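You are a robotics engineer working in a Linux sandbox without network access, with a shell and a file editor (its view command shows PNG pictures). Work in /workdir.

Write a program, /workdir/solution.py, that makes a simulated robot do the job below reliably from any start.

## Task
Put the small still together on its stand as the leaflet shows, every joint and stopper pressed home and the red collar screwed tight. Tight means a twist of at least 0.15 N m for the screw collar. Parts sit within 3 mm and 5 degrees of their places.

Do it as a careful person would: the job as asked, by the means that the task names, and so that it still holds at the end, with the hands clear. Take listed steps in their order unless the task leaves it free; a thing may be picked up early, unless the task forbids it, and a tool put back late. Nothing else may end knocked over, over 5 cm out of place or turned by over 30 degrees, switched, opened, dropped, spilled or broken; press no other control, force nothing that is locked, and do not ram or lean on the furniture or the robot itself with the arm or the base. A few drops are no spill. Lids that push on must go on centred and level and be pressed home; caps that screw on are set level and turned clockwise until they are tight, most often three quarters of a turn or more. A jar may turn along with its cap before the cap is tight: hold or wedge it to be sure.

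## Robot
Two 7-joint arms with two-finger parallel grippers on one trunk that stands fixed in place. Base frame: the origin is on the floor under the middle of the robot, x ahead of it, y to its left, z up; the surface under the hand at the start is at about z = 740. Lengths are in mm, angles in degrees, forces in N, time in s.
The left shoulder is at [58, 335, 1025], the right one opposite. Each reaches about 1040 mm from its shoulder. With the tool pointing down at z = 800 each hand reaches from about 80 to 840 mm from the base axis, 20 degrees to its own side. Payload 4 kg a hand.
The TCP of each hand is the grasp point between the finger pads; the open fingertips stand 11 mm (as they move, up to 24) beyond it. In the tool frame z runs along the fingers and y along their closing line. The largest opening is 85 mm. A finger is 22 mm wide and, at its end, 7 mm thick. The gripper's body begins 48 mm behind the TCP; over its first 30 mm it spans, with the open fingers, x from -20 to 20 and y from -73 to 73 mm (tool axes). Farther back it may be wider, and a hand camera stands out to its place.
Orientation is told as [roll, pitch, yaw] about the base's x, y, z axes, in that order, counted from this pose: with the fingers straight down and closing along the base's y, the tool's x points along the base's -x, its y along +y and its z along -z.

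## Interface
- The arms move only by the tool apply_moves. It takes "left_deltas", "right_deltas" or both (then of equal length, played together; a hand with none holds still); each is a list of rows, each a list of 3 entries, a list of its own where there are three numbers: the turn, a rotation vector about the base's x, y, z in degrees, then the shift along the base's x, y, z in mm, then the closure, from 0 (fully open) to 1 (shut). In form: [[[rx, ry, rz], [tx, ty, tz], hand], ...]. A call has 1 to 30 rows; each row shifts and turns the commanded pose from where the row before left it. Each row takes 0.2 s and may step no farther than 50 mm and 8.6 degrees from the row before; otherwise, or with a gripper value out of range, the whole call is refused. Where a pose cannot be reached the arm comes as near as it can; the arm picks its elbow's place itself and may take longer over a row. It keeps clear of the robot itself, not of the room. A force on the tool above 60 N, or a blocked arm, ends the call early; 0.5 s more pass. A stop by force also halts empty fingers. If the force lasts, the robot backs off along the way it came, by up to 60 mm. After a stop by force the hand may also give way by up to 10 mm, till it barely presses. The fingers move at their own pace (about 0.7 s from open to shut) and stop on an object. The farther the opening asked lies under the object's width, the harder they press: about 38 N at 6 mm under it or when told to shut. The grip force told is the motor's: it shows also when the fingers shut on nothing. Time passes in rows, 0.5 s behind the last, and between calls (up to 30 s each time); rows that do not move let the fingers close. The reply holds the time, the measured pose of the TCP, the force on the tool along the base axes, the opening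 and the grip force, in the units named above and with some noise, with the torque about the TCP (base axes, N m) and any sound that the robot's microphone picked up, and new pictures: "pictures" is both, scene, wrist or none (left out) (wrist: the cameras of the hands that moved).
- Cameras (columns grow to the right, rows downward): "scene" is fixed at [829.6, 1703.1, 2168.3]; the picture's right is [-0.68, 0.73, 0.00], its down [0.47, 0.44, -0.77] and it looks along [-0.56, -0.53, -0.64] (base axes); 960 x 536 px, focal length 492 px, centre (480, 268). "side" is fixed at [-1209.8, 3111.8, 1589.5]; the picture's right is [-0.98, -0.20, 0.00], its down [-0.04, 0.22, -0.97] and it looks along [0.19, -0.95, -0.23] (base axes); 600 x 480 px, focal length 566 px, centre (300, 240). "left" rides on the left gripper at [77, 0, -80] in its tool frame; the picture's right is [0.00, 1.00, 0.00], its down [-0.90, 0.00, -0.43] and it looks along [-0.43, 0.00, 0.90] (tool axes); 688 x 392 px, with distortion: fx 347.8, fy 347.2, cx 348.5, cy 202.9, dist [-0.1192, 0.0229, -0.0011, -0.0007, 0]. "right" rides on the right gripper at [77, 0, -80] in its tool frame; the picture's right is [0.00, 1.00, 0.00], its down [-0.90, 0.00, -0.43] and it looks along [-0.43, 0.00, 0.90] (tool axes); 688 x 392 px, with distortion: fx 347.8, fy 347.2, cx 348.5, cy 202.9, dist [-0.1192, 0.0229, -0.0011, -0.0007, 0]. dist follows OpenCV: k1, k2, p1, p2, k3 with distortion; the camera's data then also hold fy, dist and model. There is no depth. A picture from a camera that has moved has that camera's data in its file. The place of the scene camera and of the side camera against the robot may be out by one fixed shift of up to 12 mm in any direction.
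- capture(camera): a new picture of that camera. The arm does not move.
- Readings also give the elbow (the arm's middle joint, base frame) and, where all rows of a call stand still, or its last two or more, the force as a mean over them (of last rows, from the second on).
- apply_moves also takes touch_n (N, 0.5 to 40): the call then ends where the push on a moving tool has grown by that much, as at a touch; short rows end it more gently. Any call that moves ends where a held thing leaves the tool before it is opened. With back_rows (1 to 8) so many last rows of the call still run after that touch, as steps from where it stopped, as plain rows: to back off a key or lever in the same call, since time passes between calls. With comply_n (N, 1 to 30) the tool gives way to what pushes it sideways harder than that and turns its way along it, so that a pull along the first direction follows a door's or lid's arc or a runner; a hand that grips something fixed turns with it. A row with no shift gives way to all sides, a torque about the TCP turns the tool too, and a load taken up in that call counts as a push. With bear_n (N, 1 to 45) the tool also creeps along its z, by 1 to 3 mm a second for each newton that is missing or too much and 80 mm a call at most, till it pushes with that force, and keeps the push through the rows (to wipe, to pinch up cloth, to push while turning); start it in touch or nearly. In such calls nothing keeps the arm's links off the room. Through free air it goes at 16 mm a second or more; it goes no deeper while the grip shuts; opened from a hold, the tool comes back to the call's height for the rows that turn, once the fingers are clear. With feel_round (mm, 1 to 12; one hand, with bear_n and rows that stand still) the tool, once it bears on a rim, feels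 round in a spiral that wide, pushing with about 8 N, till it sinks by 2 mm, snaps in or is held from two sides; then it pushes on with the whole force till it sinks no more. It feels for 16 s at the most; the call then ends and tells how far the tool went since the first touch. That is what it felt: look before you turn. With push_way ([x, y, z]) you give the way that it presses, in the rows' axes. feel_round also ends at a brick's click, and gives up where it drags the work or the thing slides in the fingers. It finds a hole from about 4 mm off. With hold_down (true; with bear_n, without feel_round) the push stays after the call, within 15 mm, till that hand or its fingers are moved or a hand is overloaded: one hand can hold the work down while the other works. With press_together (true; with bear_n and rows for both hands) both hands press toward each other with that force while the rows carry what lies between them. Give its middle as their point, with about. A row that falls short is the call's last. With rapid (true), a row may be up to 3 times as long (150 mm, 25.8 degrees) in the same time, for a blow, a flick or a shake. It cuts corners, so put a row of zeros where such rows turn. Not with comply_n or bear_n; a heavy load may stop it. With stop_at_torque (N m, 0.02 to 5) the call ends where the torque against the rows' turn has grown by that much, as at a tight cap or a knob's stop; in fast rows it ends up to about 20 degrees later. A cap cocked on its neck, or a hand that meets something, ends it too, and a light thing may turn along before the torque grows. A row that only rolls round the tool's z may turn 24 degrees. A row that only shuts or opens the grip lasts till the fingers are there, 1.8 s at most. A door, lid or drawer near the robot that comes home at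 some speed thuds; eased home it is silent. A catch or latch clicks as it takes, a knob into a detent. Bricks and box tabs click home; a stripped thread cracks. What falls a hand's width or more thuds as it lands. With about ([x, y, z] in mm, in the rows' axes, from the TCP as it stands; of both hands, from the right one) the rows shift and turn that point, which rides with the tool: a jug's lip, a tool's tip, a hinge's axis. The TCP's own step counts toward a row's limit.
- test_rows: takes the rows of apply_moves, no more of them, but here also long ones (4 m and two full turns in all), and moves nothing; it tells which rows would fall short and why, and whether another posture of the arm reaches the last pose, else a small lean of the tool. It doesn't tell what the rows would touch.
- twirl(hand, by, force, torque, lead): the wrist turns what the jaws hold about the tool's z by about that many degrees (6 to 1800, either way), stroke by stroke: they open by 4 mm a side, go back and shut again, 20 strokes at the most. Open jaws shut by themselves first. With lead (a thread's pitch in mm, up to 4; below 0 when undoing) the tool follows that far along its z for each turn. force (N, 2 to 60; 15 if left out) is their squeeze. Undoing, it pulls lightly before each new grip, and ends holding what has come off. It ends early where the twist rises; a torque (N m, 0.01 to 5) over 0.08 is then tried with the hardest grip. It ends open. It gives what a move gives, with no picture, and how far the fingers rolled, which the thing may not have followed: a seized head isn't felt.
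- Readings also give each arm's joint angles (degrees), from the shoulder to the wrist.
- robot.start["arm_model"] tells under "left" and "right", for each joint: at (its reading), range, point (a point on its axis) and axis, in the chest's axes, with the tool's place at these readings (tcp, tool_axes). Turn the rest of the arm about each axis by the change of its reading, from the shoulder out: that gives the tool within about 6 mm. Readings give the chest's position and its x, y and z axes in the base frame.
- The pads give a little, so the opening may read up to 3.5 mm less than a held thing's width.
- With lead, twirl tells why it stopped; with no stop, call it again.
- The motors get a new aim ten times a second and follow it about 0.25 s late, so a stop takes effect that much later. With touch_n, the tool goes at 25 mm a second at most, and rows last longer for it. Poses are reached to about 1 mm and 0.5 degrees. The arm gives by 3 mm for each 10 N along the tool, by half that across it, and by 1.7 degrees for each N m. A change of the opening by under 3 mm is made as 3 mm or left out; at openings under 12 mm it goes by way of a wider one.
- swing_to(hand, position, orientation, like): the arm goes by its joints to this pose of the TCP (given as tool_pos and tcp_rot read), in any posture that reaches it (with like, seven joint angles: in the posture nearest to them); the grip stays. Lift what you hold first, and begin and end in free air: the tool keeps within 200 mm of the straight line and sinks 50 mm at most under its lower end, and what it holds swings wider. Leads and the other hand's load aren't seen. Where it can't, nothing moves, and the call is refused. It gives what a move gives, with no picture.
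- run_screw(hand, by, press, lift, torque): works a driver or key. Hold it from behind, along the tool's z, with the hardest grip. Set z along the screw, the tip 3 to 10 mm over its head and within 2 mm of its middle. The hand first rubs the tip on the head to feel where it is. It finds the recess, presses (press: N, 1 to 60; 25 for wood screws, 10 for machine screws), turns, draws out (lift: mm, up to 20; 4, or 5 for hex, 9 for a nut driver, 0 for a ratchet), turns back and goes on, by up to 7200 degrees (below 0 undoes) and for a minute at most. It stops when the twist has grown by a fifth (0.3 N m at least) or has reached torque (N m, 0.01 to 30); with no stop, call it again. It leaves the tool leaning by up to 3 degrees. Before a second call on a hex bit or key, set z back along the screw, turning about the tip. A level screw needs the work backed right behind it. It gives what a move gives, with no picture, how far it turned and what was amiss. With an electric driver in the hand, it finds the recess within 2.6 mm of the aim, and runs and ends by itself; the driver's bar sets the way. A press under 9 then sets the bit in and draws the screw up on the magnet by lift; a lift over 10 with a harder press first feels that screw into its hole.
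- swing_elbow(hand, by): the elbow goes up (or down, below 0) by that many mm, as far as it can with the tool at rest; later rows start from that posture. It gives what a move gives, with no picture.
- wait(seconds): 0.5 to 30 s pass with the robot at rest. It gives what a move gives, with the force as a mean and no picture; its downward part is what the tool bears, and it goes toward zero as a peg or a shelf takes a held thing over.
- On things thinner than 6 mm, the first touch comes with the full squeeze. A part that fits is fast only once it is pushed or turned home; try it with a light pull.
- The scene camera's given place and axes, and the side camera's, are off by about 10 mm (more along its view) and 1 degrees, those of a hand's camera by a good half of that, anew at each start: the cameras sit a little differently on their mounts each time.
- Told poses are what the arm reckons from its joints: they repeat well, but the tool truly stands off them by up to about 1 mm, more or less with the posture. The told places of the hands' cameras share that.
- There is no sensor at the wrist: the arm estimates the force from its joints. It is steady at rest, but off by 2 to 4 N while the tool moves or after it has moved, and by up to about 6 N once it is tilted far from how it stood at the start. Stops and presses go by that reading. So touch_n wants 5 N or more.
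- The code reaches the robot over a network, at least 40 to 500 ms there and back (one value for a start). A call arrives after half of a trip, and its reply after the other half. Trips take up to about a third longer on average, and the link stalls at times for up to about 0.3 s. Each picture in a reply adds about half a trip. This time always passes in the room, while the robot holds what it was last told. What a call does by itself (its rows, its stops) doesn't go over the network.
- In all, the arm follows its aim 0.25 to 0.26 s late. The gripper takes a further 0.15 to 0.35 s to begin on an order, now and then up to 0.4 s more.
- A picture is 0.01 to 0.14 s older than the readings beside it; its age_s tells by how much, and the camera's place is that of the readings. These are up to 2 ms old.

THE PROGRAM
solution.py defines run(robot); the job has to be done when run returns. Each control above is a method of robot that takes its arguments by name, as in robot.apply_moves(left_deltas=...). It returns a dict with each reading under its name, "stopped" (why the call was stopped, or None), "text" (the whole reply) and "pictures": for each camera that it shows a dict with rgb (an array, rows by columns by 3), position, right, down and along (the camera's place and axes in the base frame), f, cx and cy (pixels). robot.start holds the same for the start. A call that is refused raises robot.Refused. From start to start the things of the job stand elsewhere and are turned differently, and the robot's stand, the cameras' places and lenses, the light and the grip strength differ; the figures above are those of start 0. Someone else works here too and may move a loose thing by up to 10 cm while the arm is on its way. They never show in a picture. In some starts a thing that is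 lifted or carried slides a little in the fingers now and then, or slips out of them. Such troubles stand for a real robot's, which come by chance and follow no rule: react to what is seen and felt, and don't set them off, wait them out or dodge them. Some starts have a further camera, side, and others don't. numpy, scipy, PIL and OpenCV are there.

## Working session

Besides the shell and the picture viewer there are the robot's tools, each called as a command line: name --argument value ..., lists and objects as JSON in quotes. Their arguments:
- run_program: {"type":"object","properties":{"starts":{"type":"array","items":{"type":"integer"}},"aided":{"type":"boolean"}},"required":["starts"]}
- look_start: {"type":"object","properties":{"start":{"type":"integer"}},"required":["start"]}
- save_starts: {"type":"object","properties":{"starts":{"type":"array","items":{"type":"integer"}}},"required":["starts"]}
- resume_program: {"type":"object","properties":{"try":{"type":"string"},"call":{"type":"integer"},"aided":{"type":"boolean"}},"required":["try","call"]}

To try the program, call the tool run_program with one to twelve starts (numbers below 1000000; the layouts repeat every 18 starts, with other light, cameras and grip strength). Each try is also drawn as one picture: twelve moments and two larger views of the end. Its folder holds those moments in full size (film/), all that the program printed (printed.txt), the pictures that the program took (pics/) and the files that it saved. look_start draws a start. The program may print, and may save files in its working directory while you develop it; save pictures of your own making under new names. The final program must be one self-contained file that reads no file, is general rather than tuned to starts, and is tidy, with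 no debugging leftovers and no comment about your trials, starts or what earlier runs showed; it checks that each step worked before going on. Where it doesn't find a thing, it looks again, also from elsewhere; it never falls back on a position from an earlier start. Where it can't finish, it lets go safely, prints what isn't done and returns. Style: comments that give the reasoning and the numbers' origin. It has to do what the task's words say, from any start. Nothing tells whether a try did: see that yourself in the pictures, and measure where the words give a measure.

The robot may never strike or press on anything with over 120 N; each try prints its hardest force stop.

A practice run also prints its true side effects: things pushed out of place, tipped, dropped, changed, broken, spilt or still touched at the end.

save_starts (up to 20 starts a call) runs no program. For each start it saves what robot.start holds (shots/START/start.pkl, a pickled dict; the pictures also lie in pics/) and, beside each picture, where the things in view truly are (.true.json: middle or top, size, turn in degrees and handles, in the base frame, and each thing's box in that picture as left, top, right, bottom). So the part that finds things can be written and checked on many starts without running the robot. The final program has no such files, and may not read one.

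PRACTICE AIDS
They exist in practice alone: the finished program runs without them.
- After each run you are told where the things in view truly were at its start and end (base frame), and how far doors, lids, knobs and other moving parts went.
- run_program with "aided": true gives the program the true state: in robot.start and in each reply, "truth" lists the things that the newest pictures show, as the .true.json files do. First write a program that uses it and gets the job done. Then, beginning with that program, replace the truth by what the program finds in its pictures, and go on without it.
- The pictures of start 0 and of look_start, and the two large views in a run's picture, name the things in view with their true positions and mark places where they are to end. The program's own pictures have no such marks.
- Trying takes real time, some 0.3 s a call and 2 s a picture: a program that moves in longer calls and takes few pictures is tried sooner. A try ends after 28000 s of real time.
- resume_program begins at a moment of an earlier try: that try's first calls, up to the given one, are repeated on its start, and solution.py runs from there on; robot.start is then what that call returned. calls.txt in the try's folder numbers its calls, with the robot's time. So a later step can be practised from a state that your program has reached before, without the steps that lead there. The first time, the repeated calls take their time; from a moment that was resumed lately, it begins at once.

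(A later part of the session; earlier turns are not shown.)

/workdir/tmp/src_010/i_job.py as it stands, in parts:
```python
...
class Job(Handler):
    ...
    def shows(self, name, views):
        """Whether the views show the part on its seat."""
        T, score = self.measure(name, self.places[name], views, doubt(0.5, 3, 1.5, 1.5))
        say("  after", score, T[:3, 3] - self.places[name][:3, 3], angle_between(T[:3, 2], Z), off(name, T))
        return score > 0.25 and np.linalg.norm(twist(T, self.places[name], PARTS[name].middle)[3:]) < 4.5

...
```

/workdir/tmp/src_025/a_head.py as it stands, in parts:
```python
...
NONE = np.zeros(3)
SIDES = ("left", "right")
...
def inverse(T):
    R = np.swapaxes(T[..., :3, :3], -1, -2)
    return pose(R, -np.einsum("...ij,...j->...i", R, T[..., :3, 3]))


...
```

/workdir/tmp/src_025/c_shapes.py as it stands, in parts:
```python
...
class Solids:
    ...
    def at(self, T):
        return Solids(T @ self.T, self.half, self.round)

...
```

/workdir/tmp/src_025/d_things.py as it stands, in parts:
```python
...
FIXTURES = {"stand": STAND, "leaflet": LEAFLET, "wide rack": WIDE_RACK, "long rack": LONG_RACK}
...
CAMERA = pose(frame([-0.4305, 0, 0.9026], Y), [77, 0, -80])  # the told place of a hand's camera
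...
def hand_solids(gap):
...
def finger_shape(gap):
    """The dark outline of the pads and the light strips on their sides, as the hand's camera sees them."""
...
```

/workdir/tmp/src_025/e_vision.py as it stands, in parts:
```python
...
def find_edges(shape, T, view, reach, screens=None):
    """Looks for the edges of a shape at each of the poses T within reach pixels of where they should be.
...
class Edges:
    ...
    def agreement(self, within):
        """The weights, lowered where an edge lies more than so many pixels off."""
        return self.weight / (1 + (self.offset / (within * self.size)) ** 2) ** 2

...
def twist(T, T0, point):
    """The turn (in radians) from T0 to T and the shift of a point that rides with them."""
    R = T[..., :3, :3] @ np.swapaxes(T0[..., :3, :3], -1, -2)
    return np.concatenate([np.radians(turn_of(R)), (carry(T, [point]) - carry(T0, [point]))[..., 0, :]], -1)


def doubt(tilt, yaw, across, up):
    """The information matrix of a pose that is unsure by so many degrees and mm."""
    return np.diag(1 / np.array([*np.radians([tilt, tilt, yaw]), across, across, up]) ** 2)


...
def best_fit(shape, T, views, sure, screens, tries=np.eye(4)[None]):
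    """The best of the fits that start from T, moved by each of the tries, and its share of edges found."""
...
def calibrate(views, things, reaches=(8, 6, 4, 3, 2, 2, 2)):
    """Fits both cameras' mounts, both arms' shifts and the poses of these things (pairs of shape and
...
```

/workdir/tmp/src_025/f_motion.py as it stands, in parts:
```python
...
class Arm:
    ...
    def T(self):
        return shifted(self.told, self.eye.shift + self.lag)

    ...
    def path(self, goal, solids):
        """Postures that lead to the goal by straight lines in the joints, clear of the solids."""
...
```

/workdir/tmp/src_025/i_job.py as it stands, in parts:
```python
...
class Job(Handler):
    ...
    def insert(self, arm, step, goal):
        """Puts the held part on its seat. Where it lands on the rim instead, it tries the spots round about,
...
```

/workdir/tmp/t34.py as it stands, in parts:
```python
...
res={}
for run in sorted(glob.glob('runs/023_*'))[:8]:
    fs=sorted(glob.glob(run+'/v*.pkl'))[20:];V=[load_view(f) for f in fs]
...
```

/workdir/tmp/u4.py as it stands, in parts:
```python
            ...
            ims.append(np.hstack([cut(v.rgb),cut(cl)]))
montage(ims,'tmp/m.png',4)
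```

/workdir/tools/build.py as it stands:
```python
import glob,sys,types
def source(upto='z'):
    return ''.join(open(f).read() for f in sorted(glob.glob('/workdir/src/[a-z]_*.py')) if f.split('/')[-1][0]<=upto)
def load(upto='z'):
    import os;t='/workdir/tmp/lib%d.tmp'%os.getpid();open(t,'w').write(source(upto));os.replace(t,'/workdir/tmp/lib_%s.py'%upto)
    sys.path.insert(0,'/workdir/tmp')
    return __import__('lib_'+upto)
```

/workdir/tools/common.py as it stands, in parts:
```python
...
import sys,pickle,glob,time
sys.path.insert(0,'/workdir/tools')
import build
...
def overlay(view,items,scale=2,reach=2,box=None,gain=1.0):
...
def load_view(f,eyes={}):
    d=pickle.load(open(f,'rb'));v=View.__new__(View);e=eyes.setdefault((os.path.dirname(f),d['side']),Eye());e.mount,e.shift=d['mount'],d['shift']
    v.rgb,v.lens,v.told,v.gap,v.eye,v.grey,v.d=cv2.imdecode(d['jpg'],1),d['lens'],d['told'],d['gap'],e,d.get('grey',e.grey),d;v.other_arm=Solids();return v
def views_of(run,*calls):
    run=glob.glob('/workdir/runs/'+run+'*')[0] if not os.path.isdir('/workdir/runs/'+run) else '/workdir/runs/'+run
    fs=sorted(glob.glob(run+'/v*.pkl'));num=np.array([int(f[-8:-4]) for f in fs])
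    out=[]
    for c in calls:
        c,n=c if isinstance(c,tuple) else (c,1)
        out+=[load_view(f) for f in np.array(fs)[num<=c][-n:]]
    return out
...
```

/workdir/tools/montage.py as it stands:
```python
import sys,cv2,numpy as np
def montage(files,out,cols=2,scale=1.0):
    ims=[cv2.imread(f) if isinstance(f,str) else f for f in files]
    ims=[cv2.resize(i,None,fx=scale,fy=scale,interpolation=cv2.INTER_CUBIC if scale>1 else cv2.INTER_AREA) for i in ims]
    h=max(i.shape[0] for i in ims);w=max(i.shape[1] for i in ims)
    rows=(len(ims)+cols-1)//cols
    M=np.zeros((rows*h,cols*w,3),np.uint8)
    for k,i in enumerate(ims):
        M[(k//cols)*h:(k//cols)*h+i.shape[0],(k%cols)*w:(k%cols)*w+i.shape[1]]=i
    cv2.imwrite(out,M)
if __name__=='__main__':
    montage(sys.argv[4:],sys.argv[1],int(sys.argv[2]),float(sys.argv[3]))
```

View /workdir/runs/025_start311/film.png

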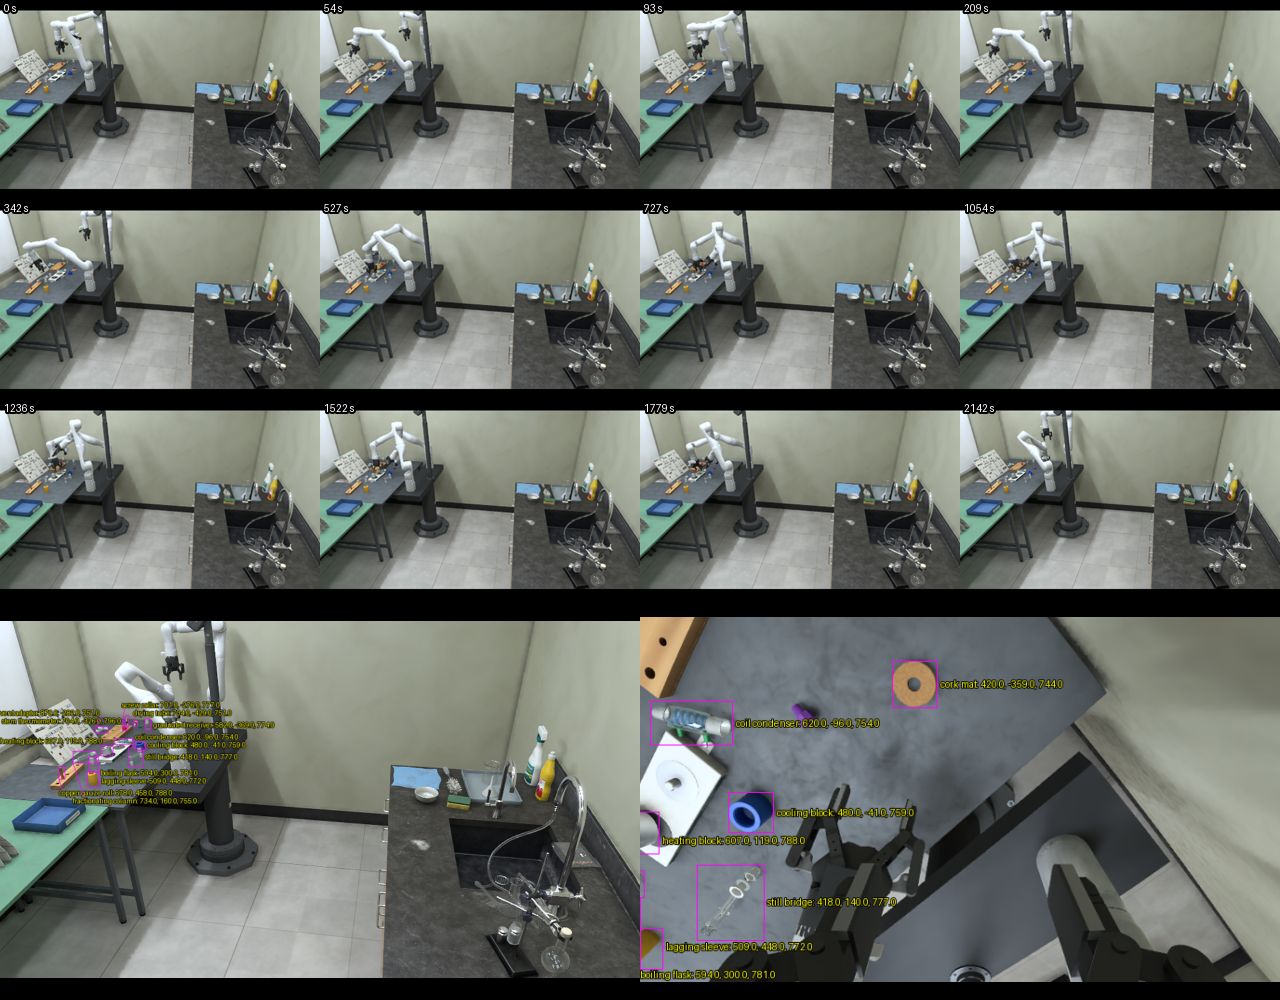

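```bash
cd /workdir; cat > tmp/u6.py <<'E'
import sys;sys.path.insert(0,'/workdir/tools')
from common import *
for run in sorted(glob.glob('runs/025_*')):
    fs=sorted(glob.glob(run+'/v*.pkl'));out=[]
    D=[pickle.load(open(f,'rb')) for f in fs[20:60]]
    for side in SIDES:
        d=next((d for d in D if d['side']==side),None)
        if d: out.append((twist(d['mount'],CAMERA,(0,0,0))*np.repeat([57.3,1],3)).round(1));out.append(d['shift'].round(1))
    print(run[-3:],*out,D[0]['places']['stand'][:3,3].round(1))
V=views_of('025_start311',(59,20));d=pickle.load(open(sorted(glob.glob('runs/025_start311/v*.pkl'))[30],'rb'))
fs=sorted(glob.glob('runs/025_start311/v*.pkl'));V=[load_view(f) for f in fs[:20]];[load_view(f) for f in fs[20:60]]
P=d['places']
ims=[overlay(v,[(finger_shape(v.gap),v.tool)]+[(FIXTURES[n],P[n]) for n in FIXTURES]*(i>7),1) for i,v in enumerate(V)]
montage([ims[i] for i in (0,1,2,3,8,9,10,11)],'tmp/m.png',2)
E
timeout 200 python tmp/u6.py
```

```text
300 [ 0.5 -0.7  0.2 -7.8 -0.8  5.7] [-0.2  0.6  0. ] [ 0.6  0.7 -0.4  4.8 -3.1 -2.4] [ 0.2 -0.6  0.7] [594.8 -36.6 740. ]
301 [-0.  -0.4 -0.4  4.5 -0.7 -7.1] [-0.3 -1.   0.6] [ 0.3  0.5  0.3  2.3  3.4 -5.7] [0.3 1.  0.6] [544.5 -87.8 740. ]
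302 [ 0.6  0.8  0.4 -1.2  3.1 -7.1] [-0.9  0.6 -0.6] [ 0.4 -0.4 -0.  -0.8 -2.4  2.3] [ 0.9 -0.6  0.4] [544.5 -87.2 740. ]
303 [ 0.1  0.1 -0.4 -1.7  0.2 -3.6] [ 0.  -0.2 -0.9] [-0.4  0.3 -0.   7.1  3.6 -8.6] [-0.   0.2  1.1] [594.  -38.3 740. ]
304 [ 0.2 -0.   0.1 -2.9 -5.1  5. ] [-0.1 -0.3 -0.2] [ 0.5 -0.6 -0.  -8.9 -1.9 12.1] [0.1 0.3 0.7] [595.4 112.2 740. ]
305 [ 0.1  0.1  0.6  1.7 -3.  -0.8] [0.2 0.8 0.4] [ 0.  -0.3 -0.2 -1.1 -1.8 -5.1] [-0.2 -0.8  0.2] [645.1 113.8 740. ]
306 [-0.   0.1 -0.1 -6.9  0.2  5. ] [ 0.3  0.3 -0.1] [-0.3 -0.8  0.2  2.8  1.3 -2.6] [-0.3 -0.3  1.7] [544.3  12.7 740. ]
307 [-0.5 -0.4  0.5 -5.6  1.6  9.9] [ 0.5  0.4 -0.4] [-0.2 -0.2  0.1 -0.2  0.3 12.5] [-0.5 -0.4  0.6] [595.7  63.6 740. ]
308 [-0.5  0.1 -0.8  0.9 -5.5  9.1] [ 0.3  0.8 -0.2] [ 0.6  0.1 -0.  -1.9  1.9 -5.5] [-0.3 -0.8  1.9] [544.1  12.6 740. ]
309 [ 0.7  0.4 -0.2  1.2 -6.3 -1.8] [-0.8  0.2 -0.4] [ 0.6  0.3  0.2 -3.5  0.3 -1.1] [ 0.8 -0.2  0.6] [544.1 -87.6 740. ]
310 [-0.2 -0.3  0.1 -2.5 -4.5  3.1] [ 0.2  0.5 -0.5] [-0.3 -0.3 -0.3  6.7  2.  -6. ] [-0.2 -0.5  1.2] [545.1  62.8 740. ]
311 [ -0.1   0.6   0.8   3.9  -4.1 -13.5] [-1.3 -1.3  9.3] [-0.4  0.1 -0.5  6.9 -2.3 -8.2] [1.3 1.3 0.2] [597.8  62.3 740. ]
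```

View /workdir/tmp/m.png

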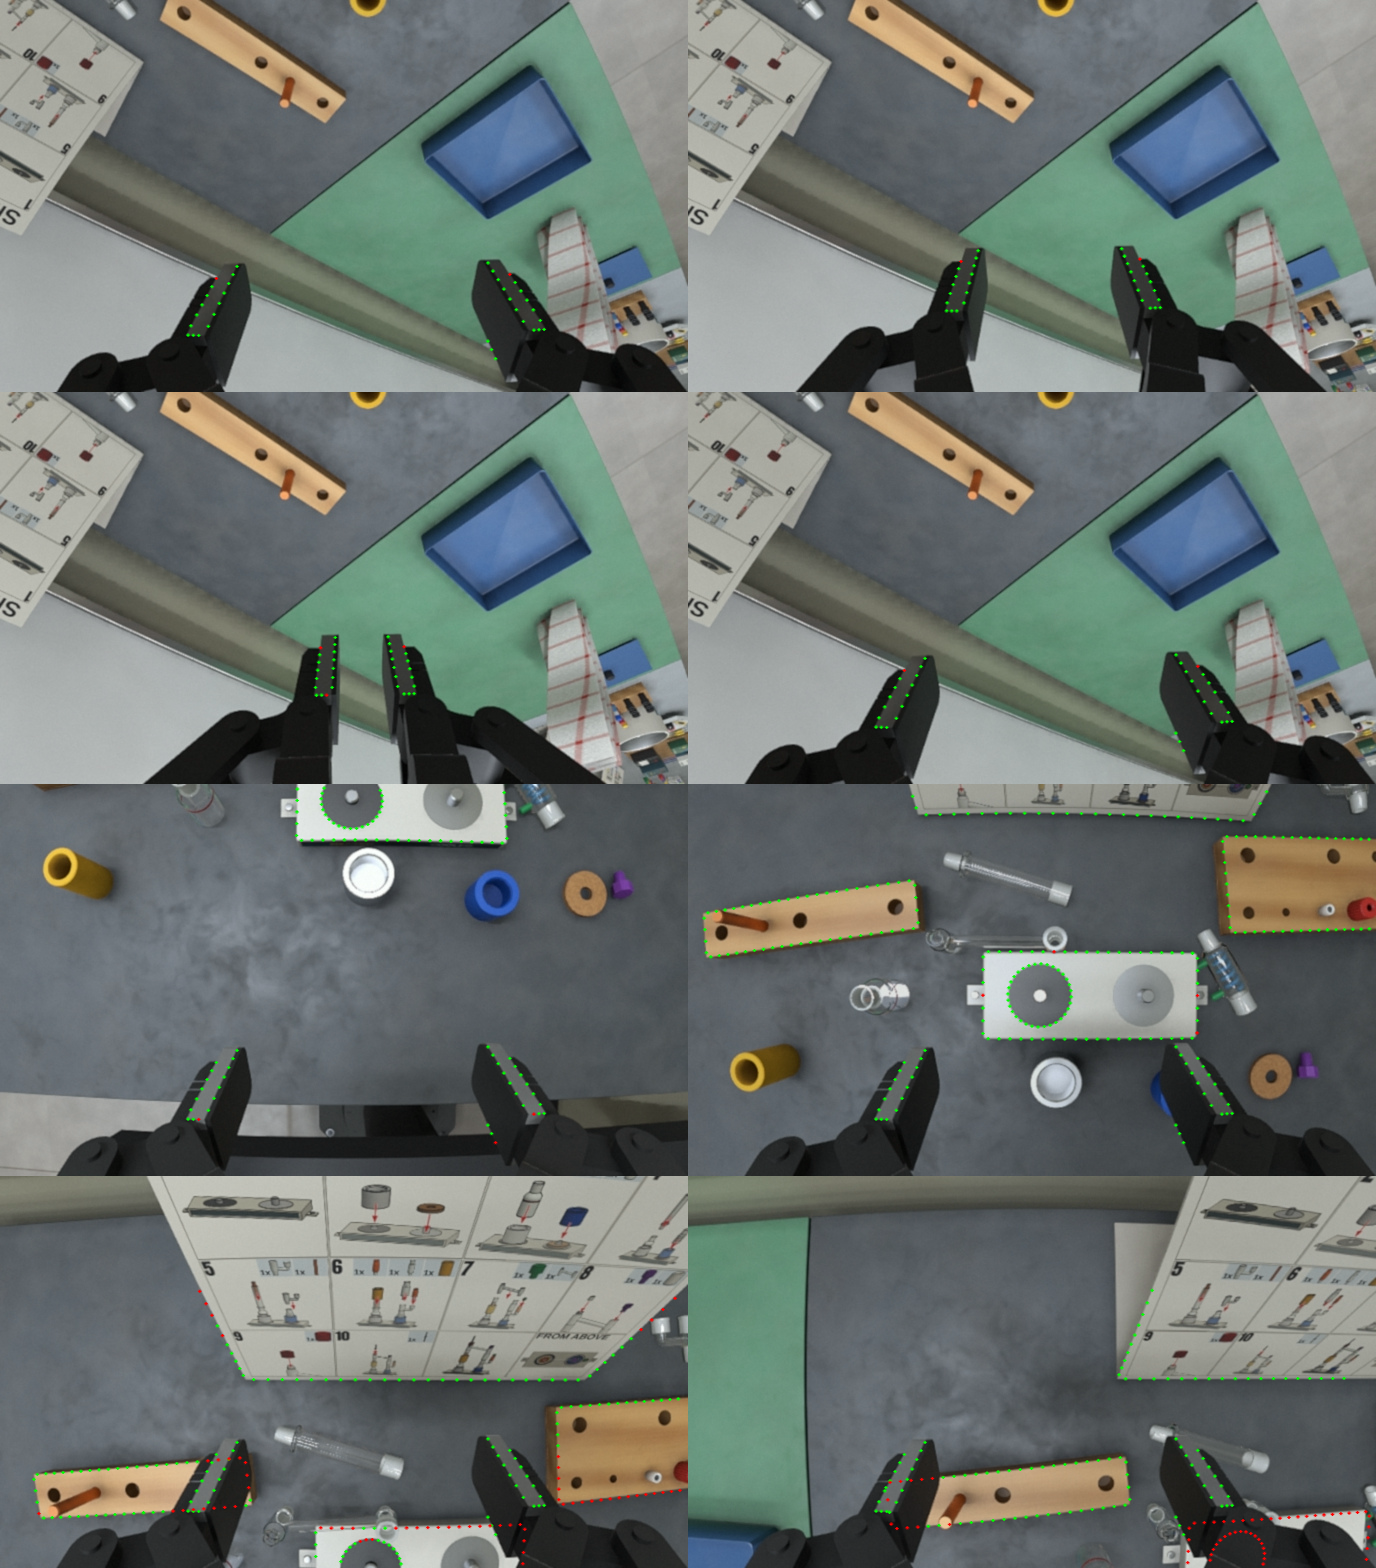

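```bash
cd /workdir; cat > tmp/u7.py <<'E'
import sys;sys.path.insert(0,'/workdir/tools')
from common import *
for run in sorted(glob.glob('runs/025_*'))[-5:]:
    fs=sorted(glob.glob(run+'/v*.pkl'))
    for k in (0,4): print(run[-3:],np.round(pickle.load(open(fs[k],'rb'))['lens'],4).tolist())
run='runs/025_start311'
fs=sorted(glob.glob(run+'/v*.pkl'));V=[load_view(f) for f in fs[:20]]
show=lambda: [print('  ',(twist(e.mount,CAMERA,(0,0,0))*np.repeat([57.3,1],3)).round(1),e.shift.round(1)) for e in (V[0].eye,V[4].eye)]
show()
for v in V[8:]: print(v.d['side'],v.told[:3,3],v.told[:3,2])
P=pickle.load(open(fs[30],'rb'))['places'];P=[P[n] for n in FIXTURES]
for i in range(4):
    P=calibrate(V,list(zip(FIXTURES.values(),P)));show();print([T[:3,3].round(1) for T in P])
    print([round(float(np.mean([best_fit(s,T,[v],doubt(.01,.01,.01,.01),None)[1] for s,T in zip(FIXTURES.values(),P)])),2) for v in V[8:]])
E
timeout 300 python tmp/u7.py; grep -n 'picture\|capture' runs/025_start311/text.txt | head -3; ls runs/025_start311/pics | head -30; cat runs/025_start311/pics/*left.json | head -c 1200
```

```text
307 [347.8, 347.2, 348.5, 202.9, -0.1192, 0.0229, -0.0011, -0.0007, 0.0]
307 [347.8, 347.2, 348.5, 202.9, -0.1192, 0.0229, -0.0011, -0.0007, 0.0]
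308 [347.8, 347.2, 348.5, 202.9, -0.1192, 0.0229, -0.0011, -0.0007, 0.0]
308 [347.8, 347.2, 348.5, 202.9, -0.1192, 0.0229, -0.0011, -0.0007, 0.0]
309 [347.8, 347.2, 348.5, 202.9, -0.1192, 0.0229, -0.0011, -0.0007, 0.0]
309 [347.8, 347.2, 348.5, 202.9, -0.1192, 0.0229, -0.0011, -0.0007, 0.0]
310 [347.8, 347.2, 348.5, 202.9, -0.1192, 0.0229, -0.0011, -0.0007, 0.0]
310 [347.8, 347.2, 348.5, 202.9, -0.1192, 0.0229, -0.0011, -0.0007, 0.0]
311 [347.8, 347.2, 348.5, 202.9, -0.1192, 0.0229, -0.0011, -0.0007, 0.0]
311 [347.8, 347.2, 348.5, 202.9, -0.1192, 0.0229, -0.0011, -0.0007, 0.0]
   [ -0.2   0.1   0.7   4.7  -4.3 -12.8] [0. 0. 0.]
   [-0.4  0.1 -0.4  7.  -2.2 -8.3] [0. 0. 0.]
left [ 341.46  121.04 1025.6 ] [ 0.43  0.01 -0.9 ]
left [ 572.47  121.59 1027.41] [ 0.43  0.   -0.9 ]
left [ 784.18  142.7  1028.17] [ 0.43  0.01 -0.9 ]
left [ 784.89  363.71 1029.26] [ 0.43  0.   -0.9 ]
left [ 574.95  363.75 1030.17] [ 0.43  0.   -0.9 ]
left [ 345.2   364.36 1030.6 ] [ 0.43 -0.   -0.9 ]
right [ 341.6  -131.06 1034.19] [ 0.43  0.   -0.9 ]
right [ 572.38 -130.87 1034.11] [ 0.43  0.01 -0.9 ]
right [ 782.05 -151.19 1034.12] [ 0.43  0.01 -0.9 ]
right [ 781.79 -371.39 1034.11] [ 0.42  0.01 -0.91]
right [ 572.01 -370.74 1034.5 ] [ 0.43  0.01 -0.9 ]
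right [ 342.05 -371.09 1034.59] [ 0.43  0.01 -0.9 ]
   [ -0.1   0.6   0.8   3.9  -4.1 -13.5] [-1.3 -1.3  9.3]
   [-0.4  0.1 -0.5  6.9 -2.3 -8.2] [1.3 1.3 0.2]
[array([597.8,  62.3, 740. ]), array([820.4,  62.4, 744.5]), array([ 735.9, -223.6,  739.2]), array([687. , 403.3, 738.7])]
[0.21, 0.63, 0.62, 0.4, 0.42, 0.18, 0.2, 0.44, 0.52, 0.52, 0.43, 0.17]
   [ -0.1   0.6   0.8   3.9  -4.1 -13.5] [-1.3 -1.3  9.3]
   [-0.4  0.1 -0.5  6.9 -2.3 -8.2] [1.3 1.3 0.2]
[array([597.8,  62.3, 740. ]), array([820.4,  62.5, 744.5]), array([ 735.9, -223.6,  739.2]), array([687. , 403.3, 738.7])]
[0.21, 0.63, 0.62, 0.4, 0.42, 0.18, 0.2, 0.44, 0.52, 0.51, 0.43, 0.17]
   [ -0.1   0.6   0.8   3.9  -4.1 -13.5] [-1.3 -1.3  9.3]
   [-0.4  0.1 -0.5  6.9 -2.3 -8.2] [1.3 1.3 0.2]
[array([597.8,  62.3, 740. ]), array([820.4,  62.5, 744.5]), array([ 735.9, -223.6,  739.2]), array([687. , 403.3, 738.7])]
[0.21, 0.63, 0.62, 0.4, 0.42, 0.18, 0.2, 0.44, 0.52, 0.51, 0.43, 0.17]
   [ -0.1   0.6   0.8   3.9  -4.1 -13.5] [-1.3 -1.3  9.3]
   [-0.4  0.1 -0.5  6.9 -2.3 -8.2] [1.3 1.3 0.2]
[array([597.8,  62.3, 740. ]), array([820.4,  62.5, 744.5]), array([ 735.9, -223.6,  739.2]), array([687. , 403.3, 738.7])]
[0.21, 0.63, 0.62, 0.4, 0.42, 0.18, 0.2, 0.44, 0.52, 0.51, 0.43, 0.17]
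44:#3 capture {'camera': 'left'}
69:#5 capture {'camera': 'left'}
94:#7 capture {'camera': 'left'}
000_left.json
000_left.png
000_right.json
000_right.png
000_scene.json
000_scene.png
000_side.json
000_side.png
003_left.json
003_left.png
005_left.json
005_left.png
008_left.json
008_left.png
010_left.json
010_left.png
018_right.json
018_right.png
021_right.json
021_right.png
023_right.json
023_right.png
025_right.json
025_right.png
032_left.json
032_left.png
036_left.json
036_left.png
039_left.json
039_left.png
{"position": [372.4, 120.6, 1150.0], "right": [0.0001, 1.0, 0.0006], "down": [0.9027, -0.0004, 0.4303], "along": [0.4303, 0.0005, -0.9027], "f": 347.8, "cx": 348.5, "cy": 202.9, "fy": 347.2, "dist": [-0.1192, 0.0229, -0.0011, -0.0007, 0], "model": "radial", "age_s": 0.037}{"position": [456.1, 365.5, 1240.8], "right": [-0.7075, 0.7067, -0.0012], "down": [0.4932, 0.495, 0.7153], "along": [0.5061, 0.5055, -0.6989], "f": 347.8, "cx": 348.5, "cy": 202.9, "fy": 347.2, "dist": [-0.1192, 0.0229, -0.0011, -0.0007, 0], "model": "radial", "age_s": 0.021}{"position": [456.1, 365.5, 1240.8], "right": [-0.7075, 0.7067, -0.0013], "down": [0.4932, 0.495, 0.7153], "along": [0.5062, 0.5055, -0.6989], "f": 347.8, "cx": 348.5, "cy": 202.9, "fy": 347.2, "dist": [-0.1192, 0.0229, -0.0011, -0.0007, 0], "model": "radial", "age_s": 0.019}{"position": [456.1, 365.5, 1240.8], "right": [-0.7075, 0.7067, -0.0012], "down": [0.4932, 0.495, 0.7153], "along": [0.5061, 0.5055, -0.6989], "f": 347.8, "cx": 348.5, "cy": 202.9, "fy": 347.2, "dist": [-0.1192, 0.0229, -0.0011, -0.0007, 0], "model": "radial", "age_s": 0.031}{"position": [456.1, 365.5, 1240.8], "right": [-0.7075, 0.7067, -0.0012], "down": [0.4932, 0.495, 0
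```

```bash
cd /workdir; cat > tmp/u8.py <<'E'
import sys;sys.path.insert(0,'/workdir/tools')
from common import *
for run in ('runs/025_start311','runs/025_start308'):
  fs=sorted(glob.glob(run+'/v*.pkl'));V=[load_view(f) for f in fs[:20]]
  print([v.told[2,3].round(1) for v in V[8:]])
  show=lambda: [np.r_[(twist(e.mount,CAMERA,(0,0,0))*np.repeat([57.3,1],3)).round(1),e.shift.round(1)] for e in (V[0].eye,V[4].eye)]
  P0=pickle.load(open(fs[30],'rb'))['places'];P=[P0[n] for n in FIXTURES]
  L=list(V[0].lens)
  def agree(vs,fing=False):
    a=n=0
    for v in vs:
      for s,T in ([(finger_shape(v.gap),v.tool)] if fing else zip(FIXTURES.values(),P)):
        e=find_edges(s,T[None],v,2,None if fing else hand_solids(v.gap).at(v.tool));a+=e.agreement(1.0).sum();n+=e.shows.sum()
    return round(a/n,3)
  for k in (1,0.99,0.98,0.97,0.96,1.01):
    for v in V:
        if v.d['side']=='left': v.lens=[L[0]*k,L[1]*k,*L[2:]]
    P=calibrate(V,list(zip(FIXTURES.values(),P)));print(k,*show(),P[0][:3,3].round(1),agree(V[8:14]),agree(V[14:]),agree(V[:4],1))
E
timeout 300 python tmp/u8.py; sed -n '/^#30 /,/^#33 /p' runs/025_start311/text.txt | cut -c1-200 | grep -v right_ | head -60
```

```text
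[np.float64(1025.6), np.float64(1027.4), np.float64(1028.2), np.float64(1029.3), np.float64(1030.2), np.float64(1030.6), np.float64(1034.2), np.float64(1034.1), np.float64(1034.1), np.float64(1034.1), np.float64(1034.5), np.float64(1034.6)]
1 [ -0.1   0.6   0.8   3.9  -4.1 -13.5  -1.3  -1.3   9.3] [-0.4  0.1 -0.5  6.9 -2.3 -8.2  1.3  1.3  0.2] [597.8  62.3 740. ] 0.731 0.837 0.802
0.99 [ -0.1   0.4   0.7   3.7  -4.2 -12.3  -0.9  -1.1   6.8] [-0.4  0.1 -0.5  7.  -2.4 -8.2  0.9  1.1  0.5] [597.2  62.1 740. ] 0.769 0.851 0.804
0.98 [ -0.2   0.2   0.7   3.5  -4.3 -11.1  -0.4  -0.9   4. ] [-0.4  0.  -0.5  7.  -2.4 -8.1  0.4  0.9  0.7] [596.5  62.  740. ] 0.797 0.864 0.8
0.97 [-0.2  0.   0.7  3.3 -4.4 -9.9  0.1 -0.7  1.2] [-0.4  0.  -0.5  7.1 -2.4 -8.1 -0.1  0.7  0.9] [595.9  61.8 740. ] 0.79 0.874 0.779
0.96 [-0.3 -0.2  0.7  3.  -4.5 -8.7  0.5 -0.5 -1.6] [-0.4 -0.  -0.5  7.1 -2.4 -8.1 -0.5  0.5  1.1] [595.2  61.7 740. ] 0.756 0.881 0.764
1.01 [ -0.1   0.8   0.7   4.1  -4.1 -14.6  -1.7  -1.2  11.5] [-0.4  0.1 -0.5  6.9 -2.3 -8.2  1.7  1.2  0.1] [598.4  62.3 739.9] 0.685 0.823 0.801
[np.float64(1052.9), np.float64(1052.4), np.float64(1052.0), np.float64(1052.4), np.float64(1052.9), np.float64(1052.4), np.float64(1040.3), np.float64(1040.2), np.float64(1040.7), np.float64(1040.1), np.float64(1040.1), np.float64(1040.1)]
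1 [-0.5  0.1 -0.8  0.9 -5.5  9.1  0.4  0.8 -0.1] [ 0.6  0.1 -0.  -1.9  1.9 -5.5 -0.4 -0.8  1.9] [544.1  12.6 740. ] 0.839 0.847 0.919
0.99 [-0.5 -0.  -0.8  0.6 -5.5 10.3  0.8  1.  -2.8] [ 0.6  0.1 -0.  -1.9  1.9 -5.5 -0.8 -1.   2.1] [543.6  12.5 740. ] 0.796 0.853 0.856
0.98 [-0.6 -0.3 -0.8  0.5 -5.5 12.   1.3  1.3 -5. ] [ 0.6  0.1 -0.  -1.9  1.9 -5.5 -1.3 -1.3  2.3] [543.1  12.4 740. ] 0.727 0.855 0.848
0.97 [-0.7 -0.5 -0.8  0.3 -5.5 13.5  1.7  1.5 -7.1] [ 0.6  0.1 -0.1 -1.9  1.9 -5.5 -1.7 -1.5  2.5] [542.5  12.3 740. ] 0.651 0.856 0.823
0.96 [-0.7 -0.7 -0.8  0.1 -5.5 14.9  2.2  1.8 -9.1] [ 0.6  0.1 -0.1 -1.9  1.9 -5.5 -2.2 -1.8  2.7] [542.   12.1 740. ] 0.587 0.853 0.835
1.01 [-0.9  0.1 -1.   1.2 -6.2 11.3 -0.1  2.   3.8] [ 0.6  0.1 -0.  -1.9  1.9 -5.5  0.1 -2.   1.9] [544.6  11.4 740. ] 0.768 0.838 0.753
#30 swing_to {'hand': 'left'}
clock: 53.8
left_tool_pos: [783.9, 142.5, 1039.7]
left_tcp_rot: [-0.1, 25.6, -179.2]
left_wrist_force: [2.4, 0.9, -0.4]
left_torque: [-0.21, 0.37, -0.17]
left_finger_gap: 85.1
left_grip_force: 0.0
left_joint angles: [17.2, 46.6, -1.4, 42.6, 9.9, 66.7, -20.8]
left_elbow: [353.1, 245.0, 1314.0]
chest position: [-0.1, 0.2, 1024.8]
chest axes: [[1.0, 0.0, 0.0], [0.0, 1.0, 0.0], [0.0, 0.0, 1.0]]
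#31 capture {'camera': 'left'}
taken
#32 swing_to {'hand': 'left'}
clock: 56.1
left_tool_pos: [784.3, 363.4, 1040.5]
left_tcp_rot: [0.2, 25.3, -179.3]
left_wrist_force: [1.2, -0.3, -0.1]
left_torque: [0.02, 0.14, 0.02]
left_finger_gap: 85.1
left_grip_force: 0.0
left_joint angles: [-3.9, 41.7, -1.6, 51.8, -0.1, 61.3, 2.3]
left_elbow: [338.1, 355.1, 1339.1]
chest position: [-0.1, 0.2, 1024.8]
chest axes: [[1.0, 0.0001, 0.0], [-0.0001, 1.0, 0.0], [0.0, 0.0, 1.0]]
#33 capture {'camera': 'left'}
```

```bash
cd /workdir; cat > tmp/u9.py <<'E'
import sys;sys.path.insert(0,'/workdir/tools')
from common import *
for run in sorted(glob.glob('runs/025_*'))+sorted(glob.glob('runs/023_*')):
  fs=sorted(glob.glob(run+'/v*.pkl'));out={s:[] for s in SIDES}
  for f in fs[:40]:
    d=pickle.load(open(f,'rb'));T=d['arms'][SIDES.index(d['side'])][0];out[d['side']].append(twist(inverse(T)@d['told'],np.eye(4),NONE)*np.repeat([57.3,1],3))
  print(run[5:],*[np.median(out[s],0).round(1) for s in SIDES],np.std(out['left'],0).round(1)[3:])
E
timeout 300 python tmp/u9.py; sed -n '/class Arm/,/def set_gap/p' src/f_motion.py | head -90; grep -n 'def view' -A8 src/f_motion.py; grep -n 'CAMERA' src/*.py
```

```text
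025_start300 [ 0.   0.  -0.   0.   0.1  0. ] [ 0.   0.  -0.1 -0.  -0.1  0.4] [0.4 0.2 0.3]
025_start301 [ 0.   0.  -0.1 -0.2  0.2  0.1] [ 0.  -0.  -0.1 -0.2  0.2  0.3] [0.4 0.5 0.4]
025_start302 [ 0.  -0.  -0.   0.1  0.2 -0.3] [ 0.   0.  -0.  -0.  -0.3  0.2] [0.5 0.5 0.3]
025_start303 [-0.1 -0.1  0.1 -0.  -0.1 -0.5] [-0.  -0.1  0.1 -0.   0.1  0.4] [0.2 0.2 0.4]
025_start304 [-0.   0.   0.1 -0.1 -0.1 -0.1] [-0.  -0.   0.1 -0.2  0.1  0.2] [0.3 0.2 0.2]
025_start305 [ 0.   0.  -0.  -0.1  0.4  0.3] [ 0.   0.1 -0.   0.1  0.   0.2] [0.4 0.3 0.3]
025_start306 [ 0.   0.  -0.  -0.1  0.1 -0.1] [ 0.  -0.   0.   0.2  0.1  0.7] [0.2 0.2 0.2]
025_start307 [ 0.   0.1 -0.  -0.   0.2 -0.2] [ 0.   0.  -0.  -0.   0.   0.4] [0.3 0.4 0.2]
025_start308 [-0.1  0.   0.1  0.1  0.2 -0.1] [-0.1 -0.   0.1 -0.  -0.3  0.9] [0.4 0.5 0.2]
025_start309 [ 0.   0.   0.1  0.1  0.  -0.2] [ 0.  -0.   0.1 -0.3  0.   0.3] [0.5 0.4 0.3]
025_start310 [ 0.  -0.  -0.1  0.1  0.1 -0.2] [ 0.   0.  -0.  -0.  -0.2  0.5] [0.4 0.2 0.3]
025_start311 [-0.   0.   0.  -2.5 -0.1  8.6] [ 0.   0.   0.   0.   0.4 -0. ] [1.1 1.7 3.7]
023_start108 [-0.   0.  -0.  -0.1  0.  -0.3] [ 0.   0.  -0.   0.   0.1  0.4] [0.3 0.2 0.3]
023_start109 [-0.   0.1  0.  -0.  -0.   0. ] [-0.   0.   0.1 -0.1 -0.1  0.5] [0.1 0.2 0.2]
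023_start110 [-0.  -0.   0.   0.   0.2 -0.2] [ 0.  -0.   0.   0.2 -0.2  0.4] [0.5 0.3 0.3]
023_start111 [ 0.   0.  -0.  -0.1 -0.1 -0.3] [-0.   0.  -0.  -0.2  0.1  0.4] [0.4 0.7 0.2]
023_start112 [ 0.   0.   0.  -0.1  0.1  0. ] [ 0.   0.  -0.   0.1 -0.1  0.7] [0.3 0.3 0.2]
023_start113 [ 0.  -0.  -0.  -0.2  0.1 -0.1] [ 0.   0.  -0.   0.1  0.1  0.5] [0.2 0.2 0.2]
023_start114 [-0.   0.1 -0.1 -0.1  0.2 -0.5] [-0.   0.  -0.1 -0.1  0.1  0.4] [0.2 0.3 0.5]
023_start115 [ 0.   0.  -0.  -0.  -0.  -0.2] [-0.  -0.   0.   0.4 -0.1  0.7] [0.2 0.2 0.2]
023_start118 [-0.  -0.1  0.  -0.   0.2 -0. ] [-0.   0.   0.   0.1 -0.2  0.7] [0.4 0.3 0.2]
023_start121 [ 0.  -0.   0.1 -0.1  0.1 -0.1] [-0.   0.   0.1  0.  -0.1  0.6] [0.4 0.5 0.3]
023_start122 [ 0.   0.   0.  -0.1 -0.1 -0.1] [ 0.   0.   0.   0.1 -0.   0.5] [0.2 0.2 0.2]
023_start124 [ 0.  -0.  -0.  -0.2 -0.  -0.2] [ 0.   0.  -0.  -0.1  0.1  0.6] [0.3 0.3 0.4]
class Arm:
    """One arm with its hand and camera. All poses here are true ones: told poses plus the eye's shift."""
    SWIVELS = np.array([0, 20, -20, 45, -45, 70, -70.0])
    STIFFNESS = 1.6  # N for each mm that the aim lies beyond a touch, as measured on the bench

    def __init__(self, robot, side):
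        self.robot, self.side, self.sign = robot, side, 1 if side == "left" else -1
        self.kin, self.eye, self.other = Kinematics(robot.start, side), Eye(), None
        self.closure, self.lag, self.random = 0.0, np.zeros(3), np.random.default_rng(0)
        self.holds, self.grip = None, None  # a part's name and its pose in the tool
        self.claim = Solids()  # the room that its next moves need
        self.heard, self.unloaded = 0, 0.0  # the snaps in its replies; the upward force read before a touch
        self.note(robot.start)

    def note(self, reply):
        self.told, self.q = told_pose(reply, self.side), np.array(reply[self.side + "_joint angles"], float)
        self.gap, self.squeeze = reply[self.side + "_finger_gap"], reply[self.side + "_grip_force"]
        self.force = np.array(reply[self.side + "_wrist_force"])

    def call(self, control, **arguments):
        """Runs one of the robot's controls, listens for joints that snap home and watches over what both hands hold."""
        try:
            reply = getattr(self.robot, control)(**arguments)
        except self.robot.Refused as refusal:
            raise NoWay(f"{control} was refused: {refusal}") from None
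        self.heard += sum(line.count("snap") for line in reply["text"].splitlines() if line.startswith("heard"))
        if control == "capture":
            return reply
        self.note(reply)
        self.other.note(reply)
        for arm in (self, self.other):
            # Empty fingers get to the opening asked of them, and press only if that is none.
            if arm.holds and arm.gap < OPEN * (1 - arm.closure) + 0.6 and (arm.squeeze < 2 or arm.gap < 1.6):
                name, arm.holds = arm.holds, None
                raise Trouble(f"the {name} slipped out of the fingers")
        # A thing also "leaves the tool" where it only slides, or where both fingertips had pressed on it.
        if reply["stopped"] and control != "twirl" and not any(why in reply["stopped"] for why in ("was asked", "left the tool")):
            raise Trouble(f"the {self.side} arm was {reply['stopped']}")
        return reply

    @property
    def snaps(self):
        return self.heard + self.other.heard

    @property
    def T(self):
        return shifted(self.told, self.eye.shift + self.lag)

    def view(self):
        view = View(self.call("capture", camera=self.side)["pictures"][self.side], self.eye, self.gap)
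        # The told places of tool and camera differ by one shift, which is averaged here.
        self.lag += 0.3 * (view.told[:3, 3] - self.told[:3, 3] - self.lag)
        return view

    def rows(self, rows, **options):
        """Plays rows of a turn and a shift each; tells whether they ended at a touch."""
        rows = [[[float(v) for v in rotation], [float(v) for v in shift], float(self.closure)] for rotation, shift in rows]
        return bool(self.call("apply_moves", **{self.side + "_deltas": rows}, **options)["stopped"])

    def move(self, T, step=20.0, touch=None):
        """Goes straight to T in rows of at most that many mm, or till the push on the tool has grown by
        touch N. Tells whether it stopped short; after a touch the arm lets up."""
        for _ in range(1 if touch else 3):
            rotation, shift = turn_of(T[:3, :3] @ self.T[:3, :3].T), T[:3, 3] - self.T[:3, 3]
            # A turn of one degree moves the ends of a held part by up to 1.5 mm.
            count = int(max(1, np.ceil(np.linalg.norm(shift) / step), np.ceil(np.linalg.norm(rotation) / min(6, step / 1.5))))
            if not any(self.rows([(rotation / count, shift / count)] * min(30, count - done), **{"touch_n": touch} if touch else {})
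                       for done in range(0, count, 30)):
                return False
        return True

    def settle(self, T):
        """Goes to T and makes up for what the arm falls short."""
        for _ in range(3):
            self.move(T, step=8)
            if np.linalg.norm(T[:3, 3] - self.T[:3, 3]) < 0.25:
                break
        self.unloaded = self.force[2]

    def press(self, force, give, step=3.0):
        """From a touch, pushes down till something snaps home, that force is met or the tool has sunk by
        give, and lets up again."""
        top, snaps, pushed = self.T[2, 3], self.snaps, 0.0
        while self.snaps == snaps and self.force[2] - self.unloaded < force and top - self.T[2, 3] < give and pushed < give + force:
            more = np.clip((force + 1 - self.force[2] + self.unloaded) / self.STIFFNESS, 1, step)
            self.rows([(NONE, -more * Z), (NONE, NONE), (NONE, NONE)])
            pushed += more
        # First the arm's own give is taken back, then that of the glassware.
        self.rows([(NONE, (pushed - top + self.T[2, 3] - 0.5) / 3 * Z)] * 3)
        for _ in range(3):
104:    def view(self):
105-        view = View(self.call("capture", camera=self.side)["pictures"][self.side], self.eye, self.gap)
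106-        # The told places of tool and camera differ by one shift, which is averaged here.
107-        self.lag += 0.3 * (view.told[:3, 3] - self.told[:3, 3] - self.lag)
108-        return view
109-
110-    def rows(self, rows, **options):
111-        """Plays rows of a turn and a shift each; tells whether they ended at a touch."""
112-        rows = [[[float(v) for v in rotation], [float(v) for v in shift], float(self.closure)] for rotation, shift in rows]
src/d_things.py:134:CAMERA = pose(frame([-0.4305, 0, 0.9026], Y), [77, 0, -80])  # the told place of a hand's camera
src/e_vision.py:11:        self.told = pose(frame(picture["along"], picture["right"]), picture["position"]) @ inverse(CAMERA)
src/e_vision.py:86:        self.mount, self.shift, self.grey = CAMERA.copy(), np.zeros(3), np.log([110.0, 115.0, 125.0])
src/e_vision.py:281:            b[k:k + 9] -= np.concatenate([doubt(0.6, 0.6, 6, 6) @ twist(eye.mount, CAMERA, (0, 0, 0)), 2 * eye.shift])
```

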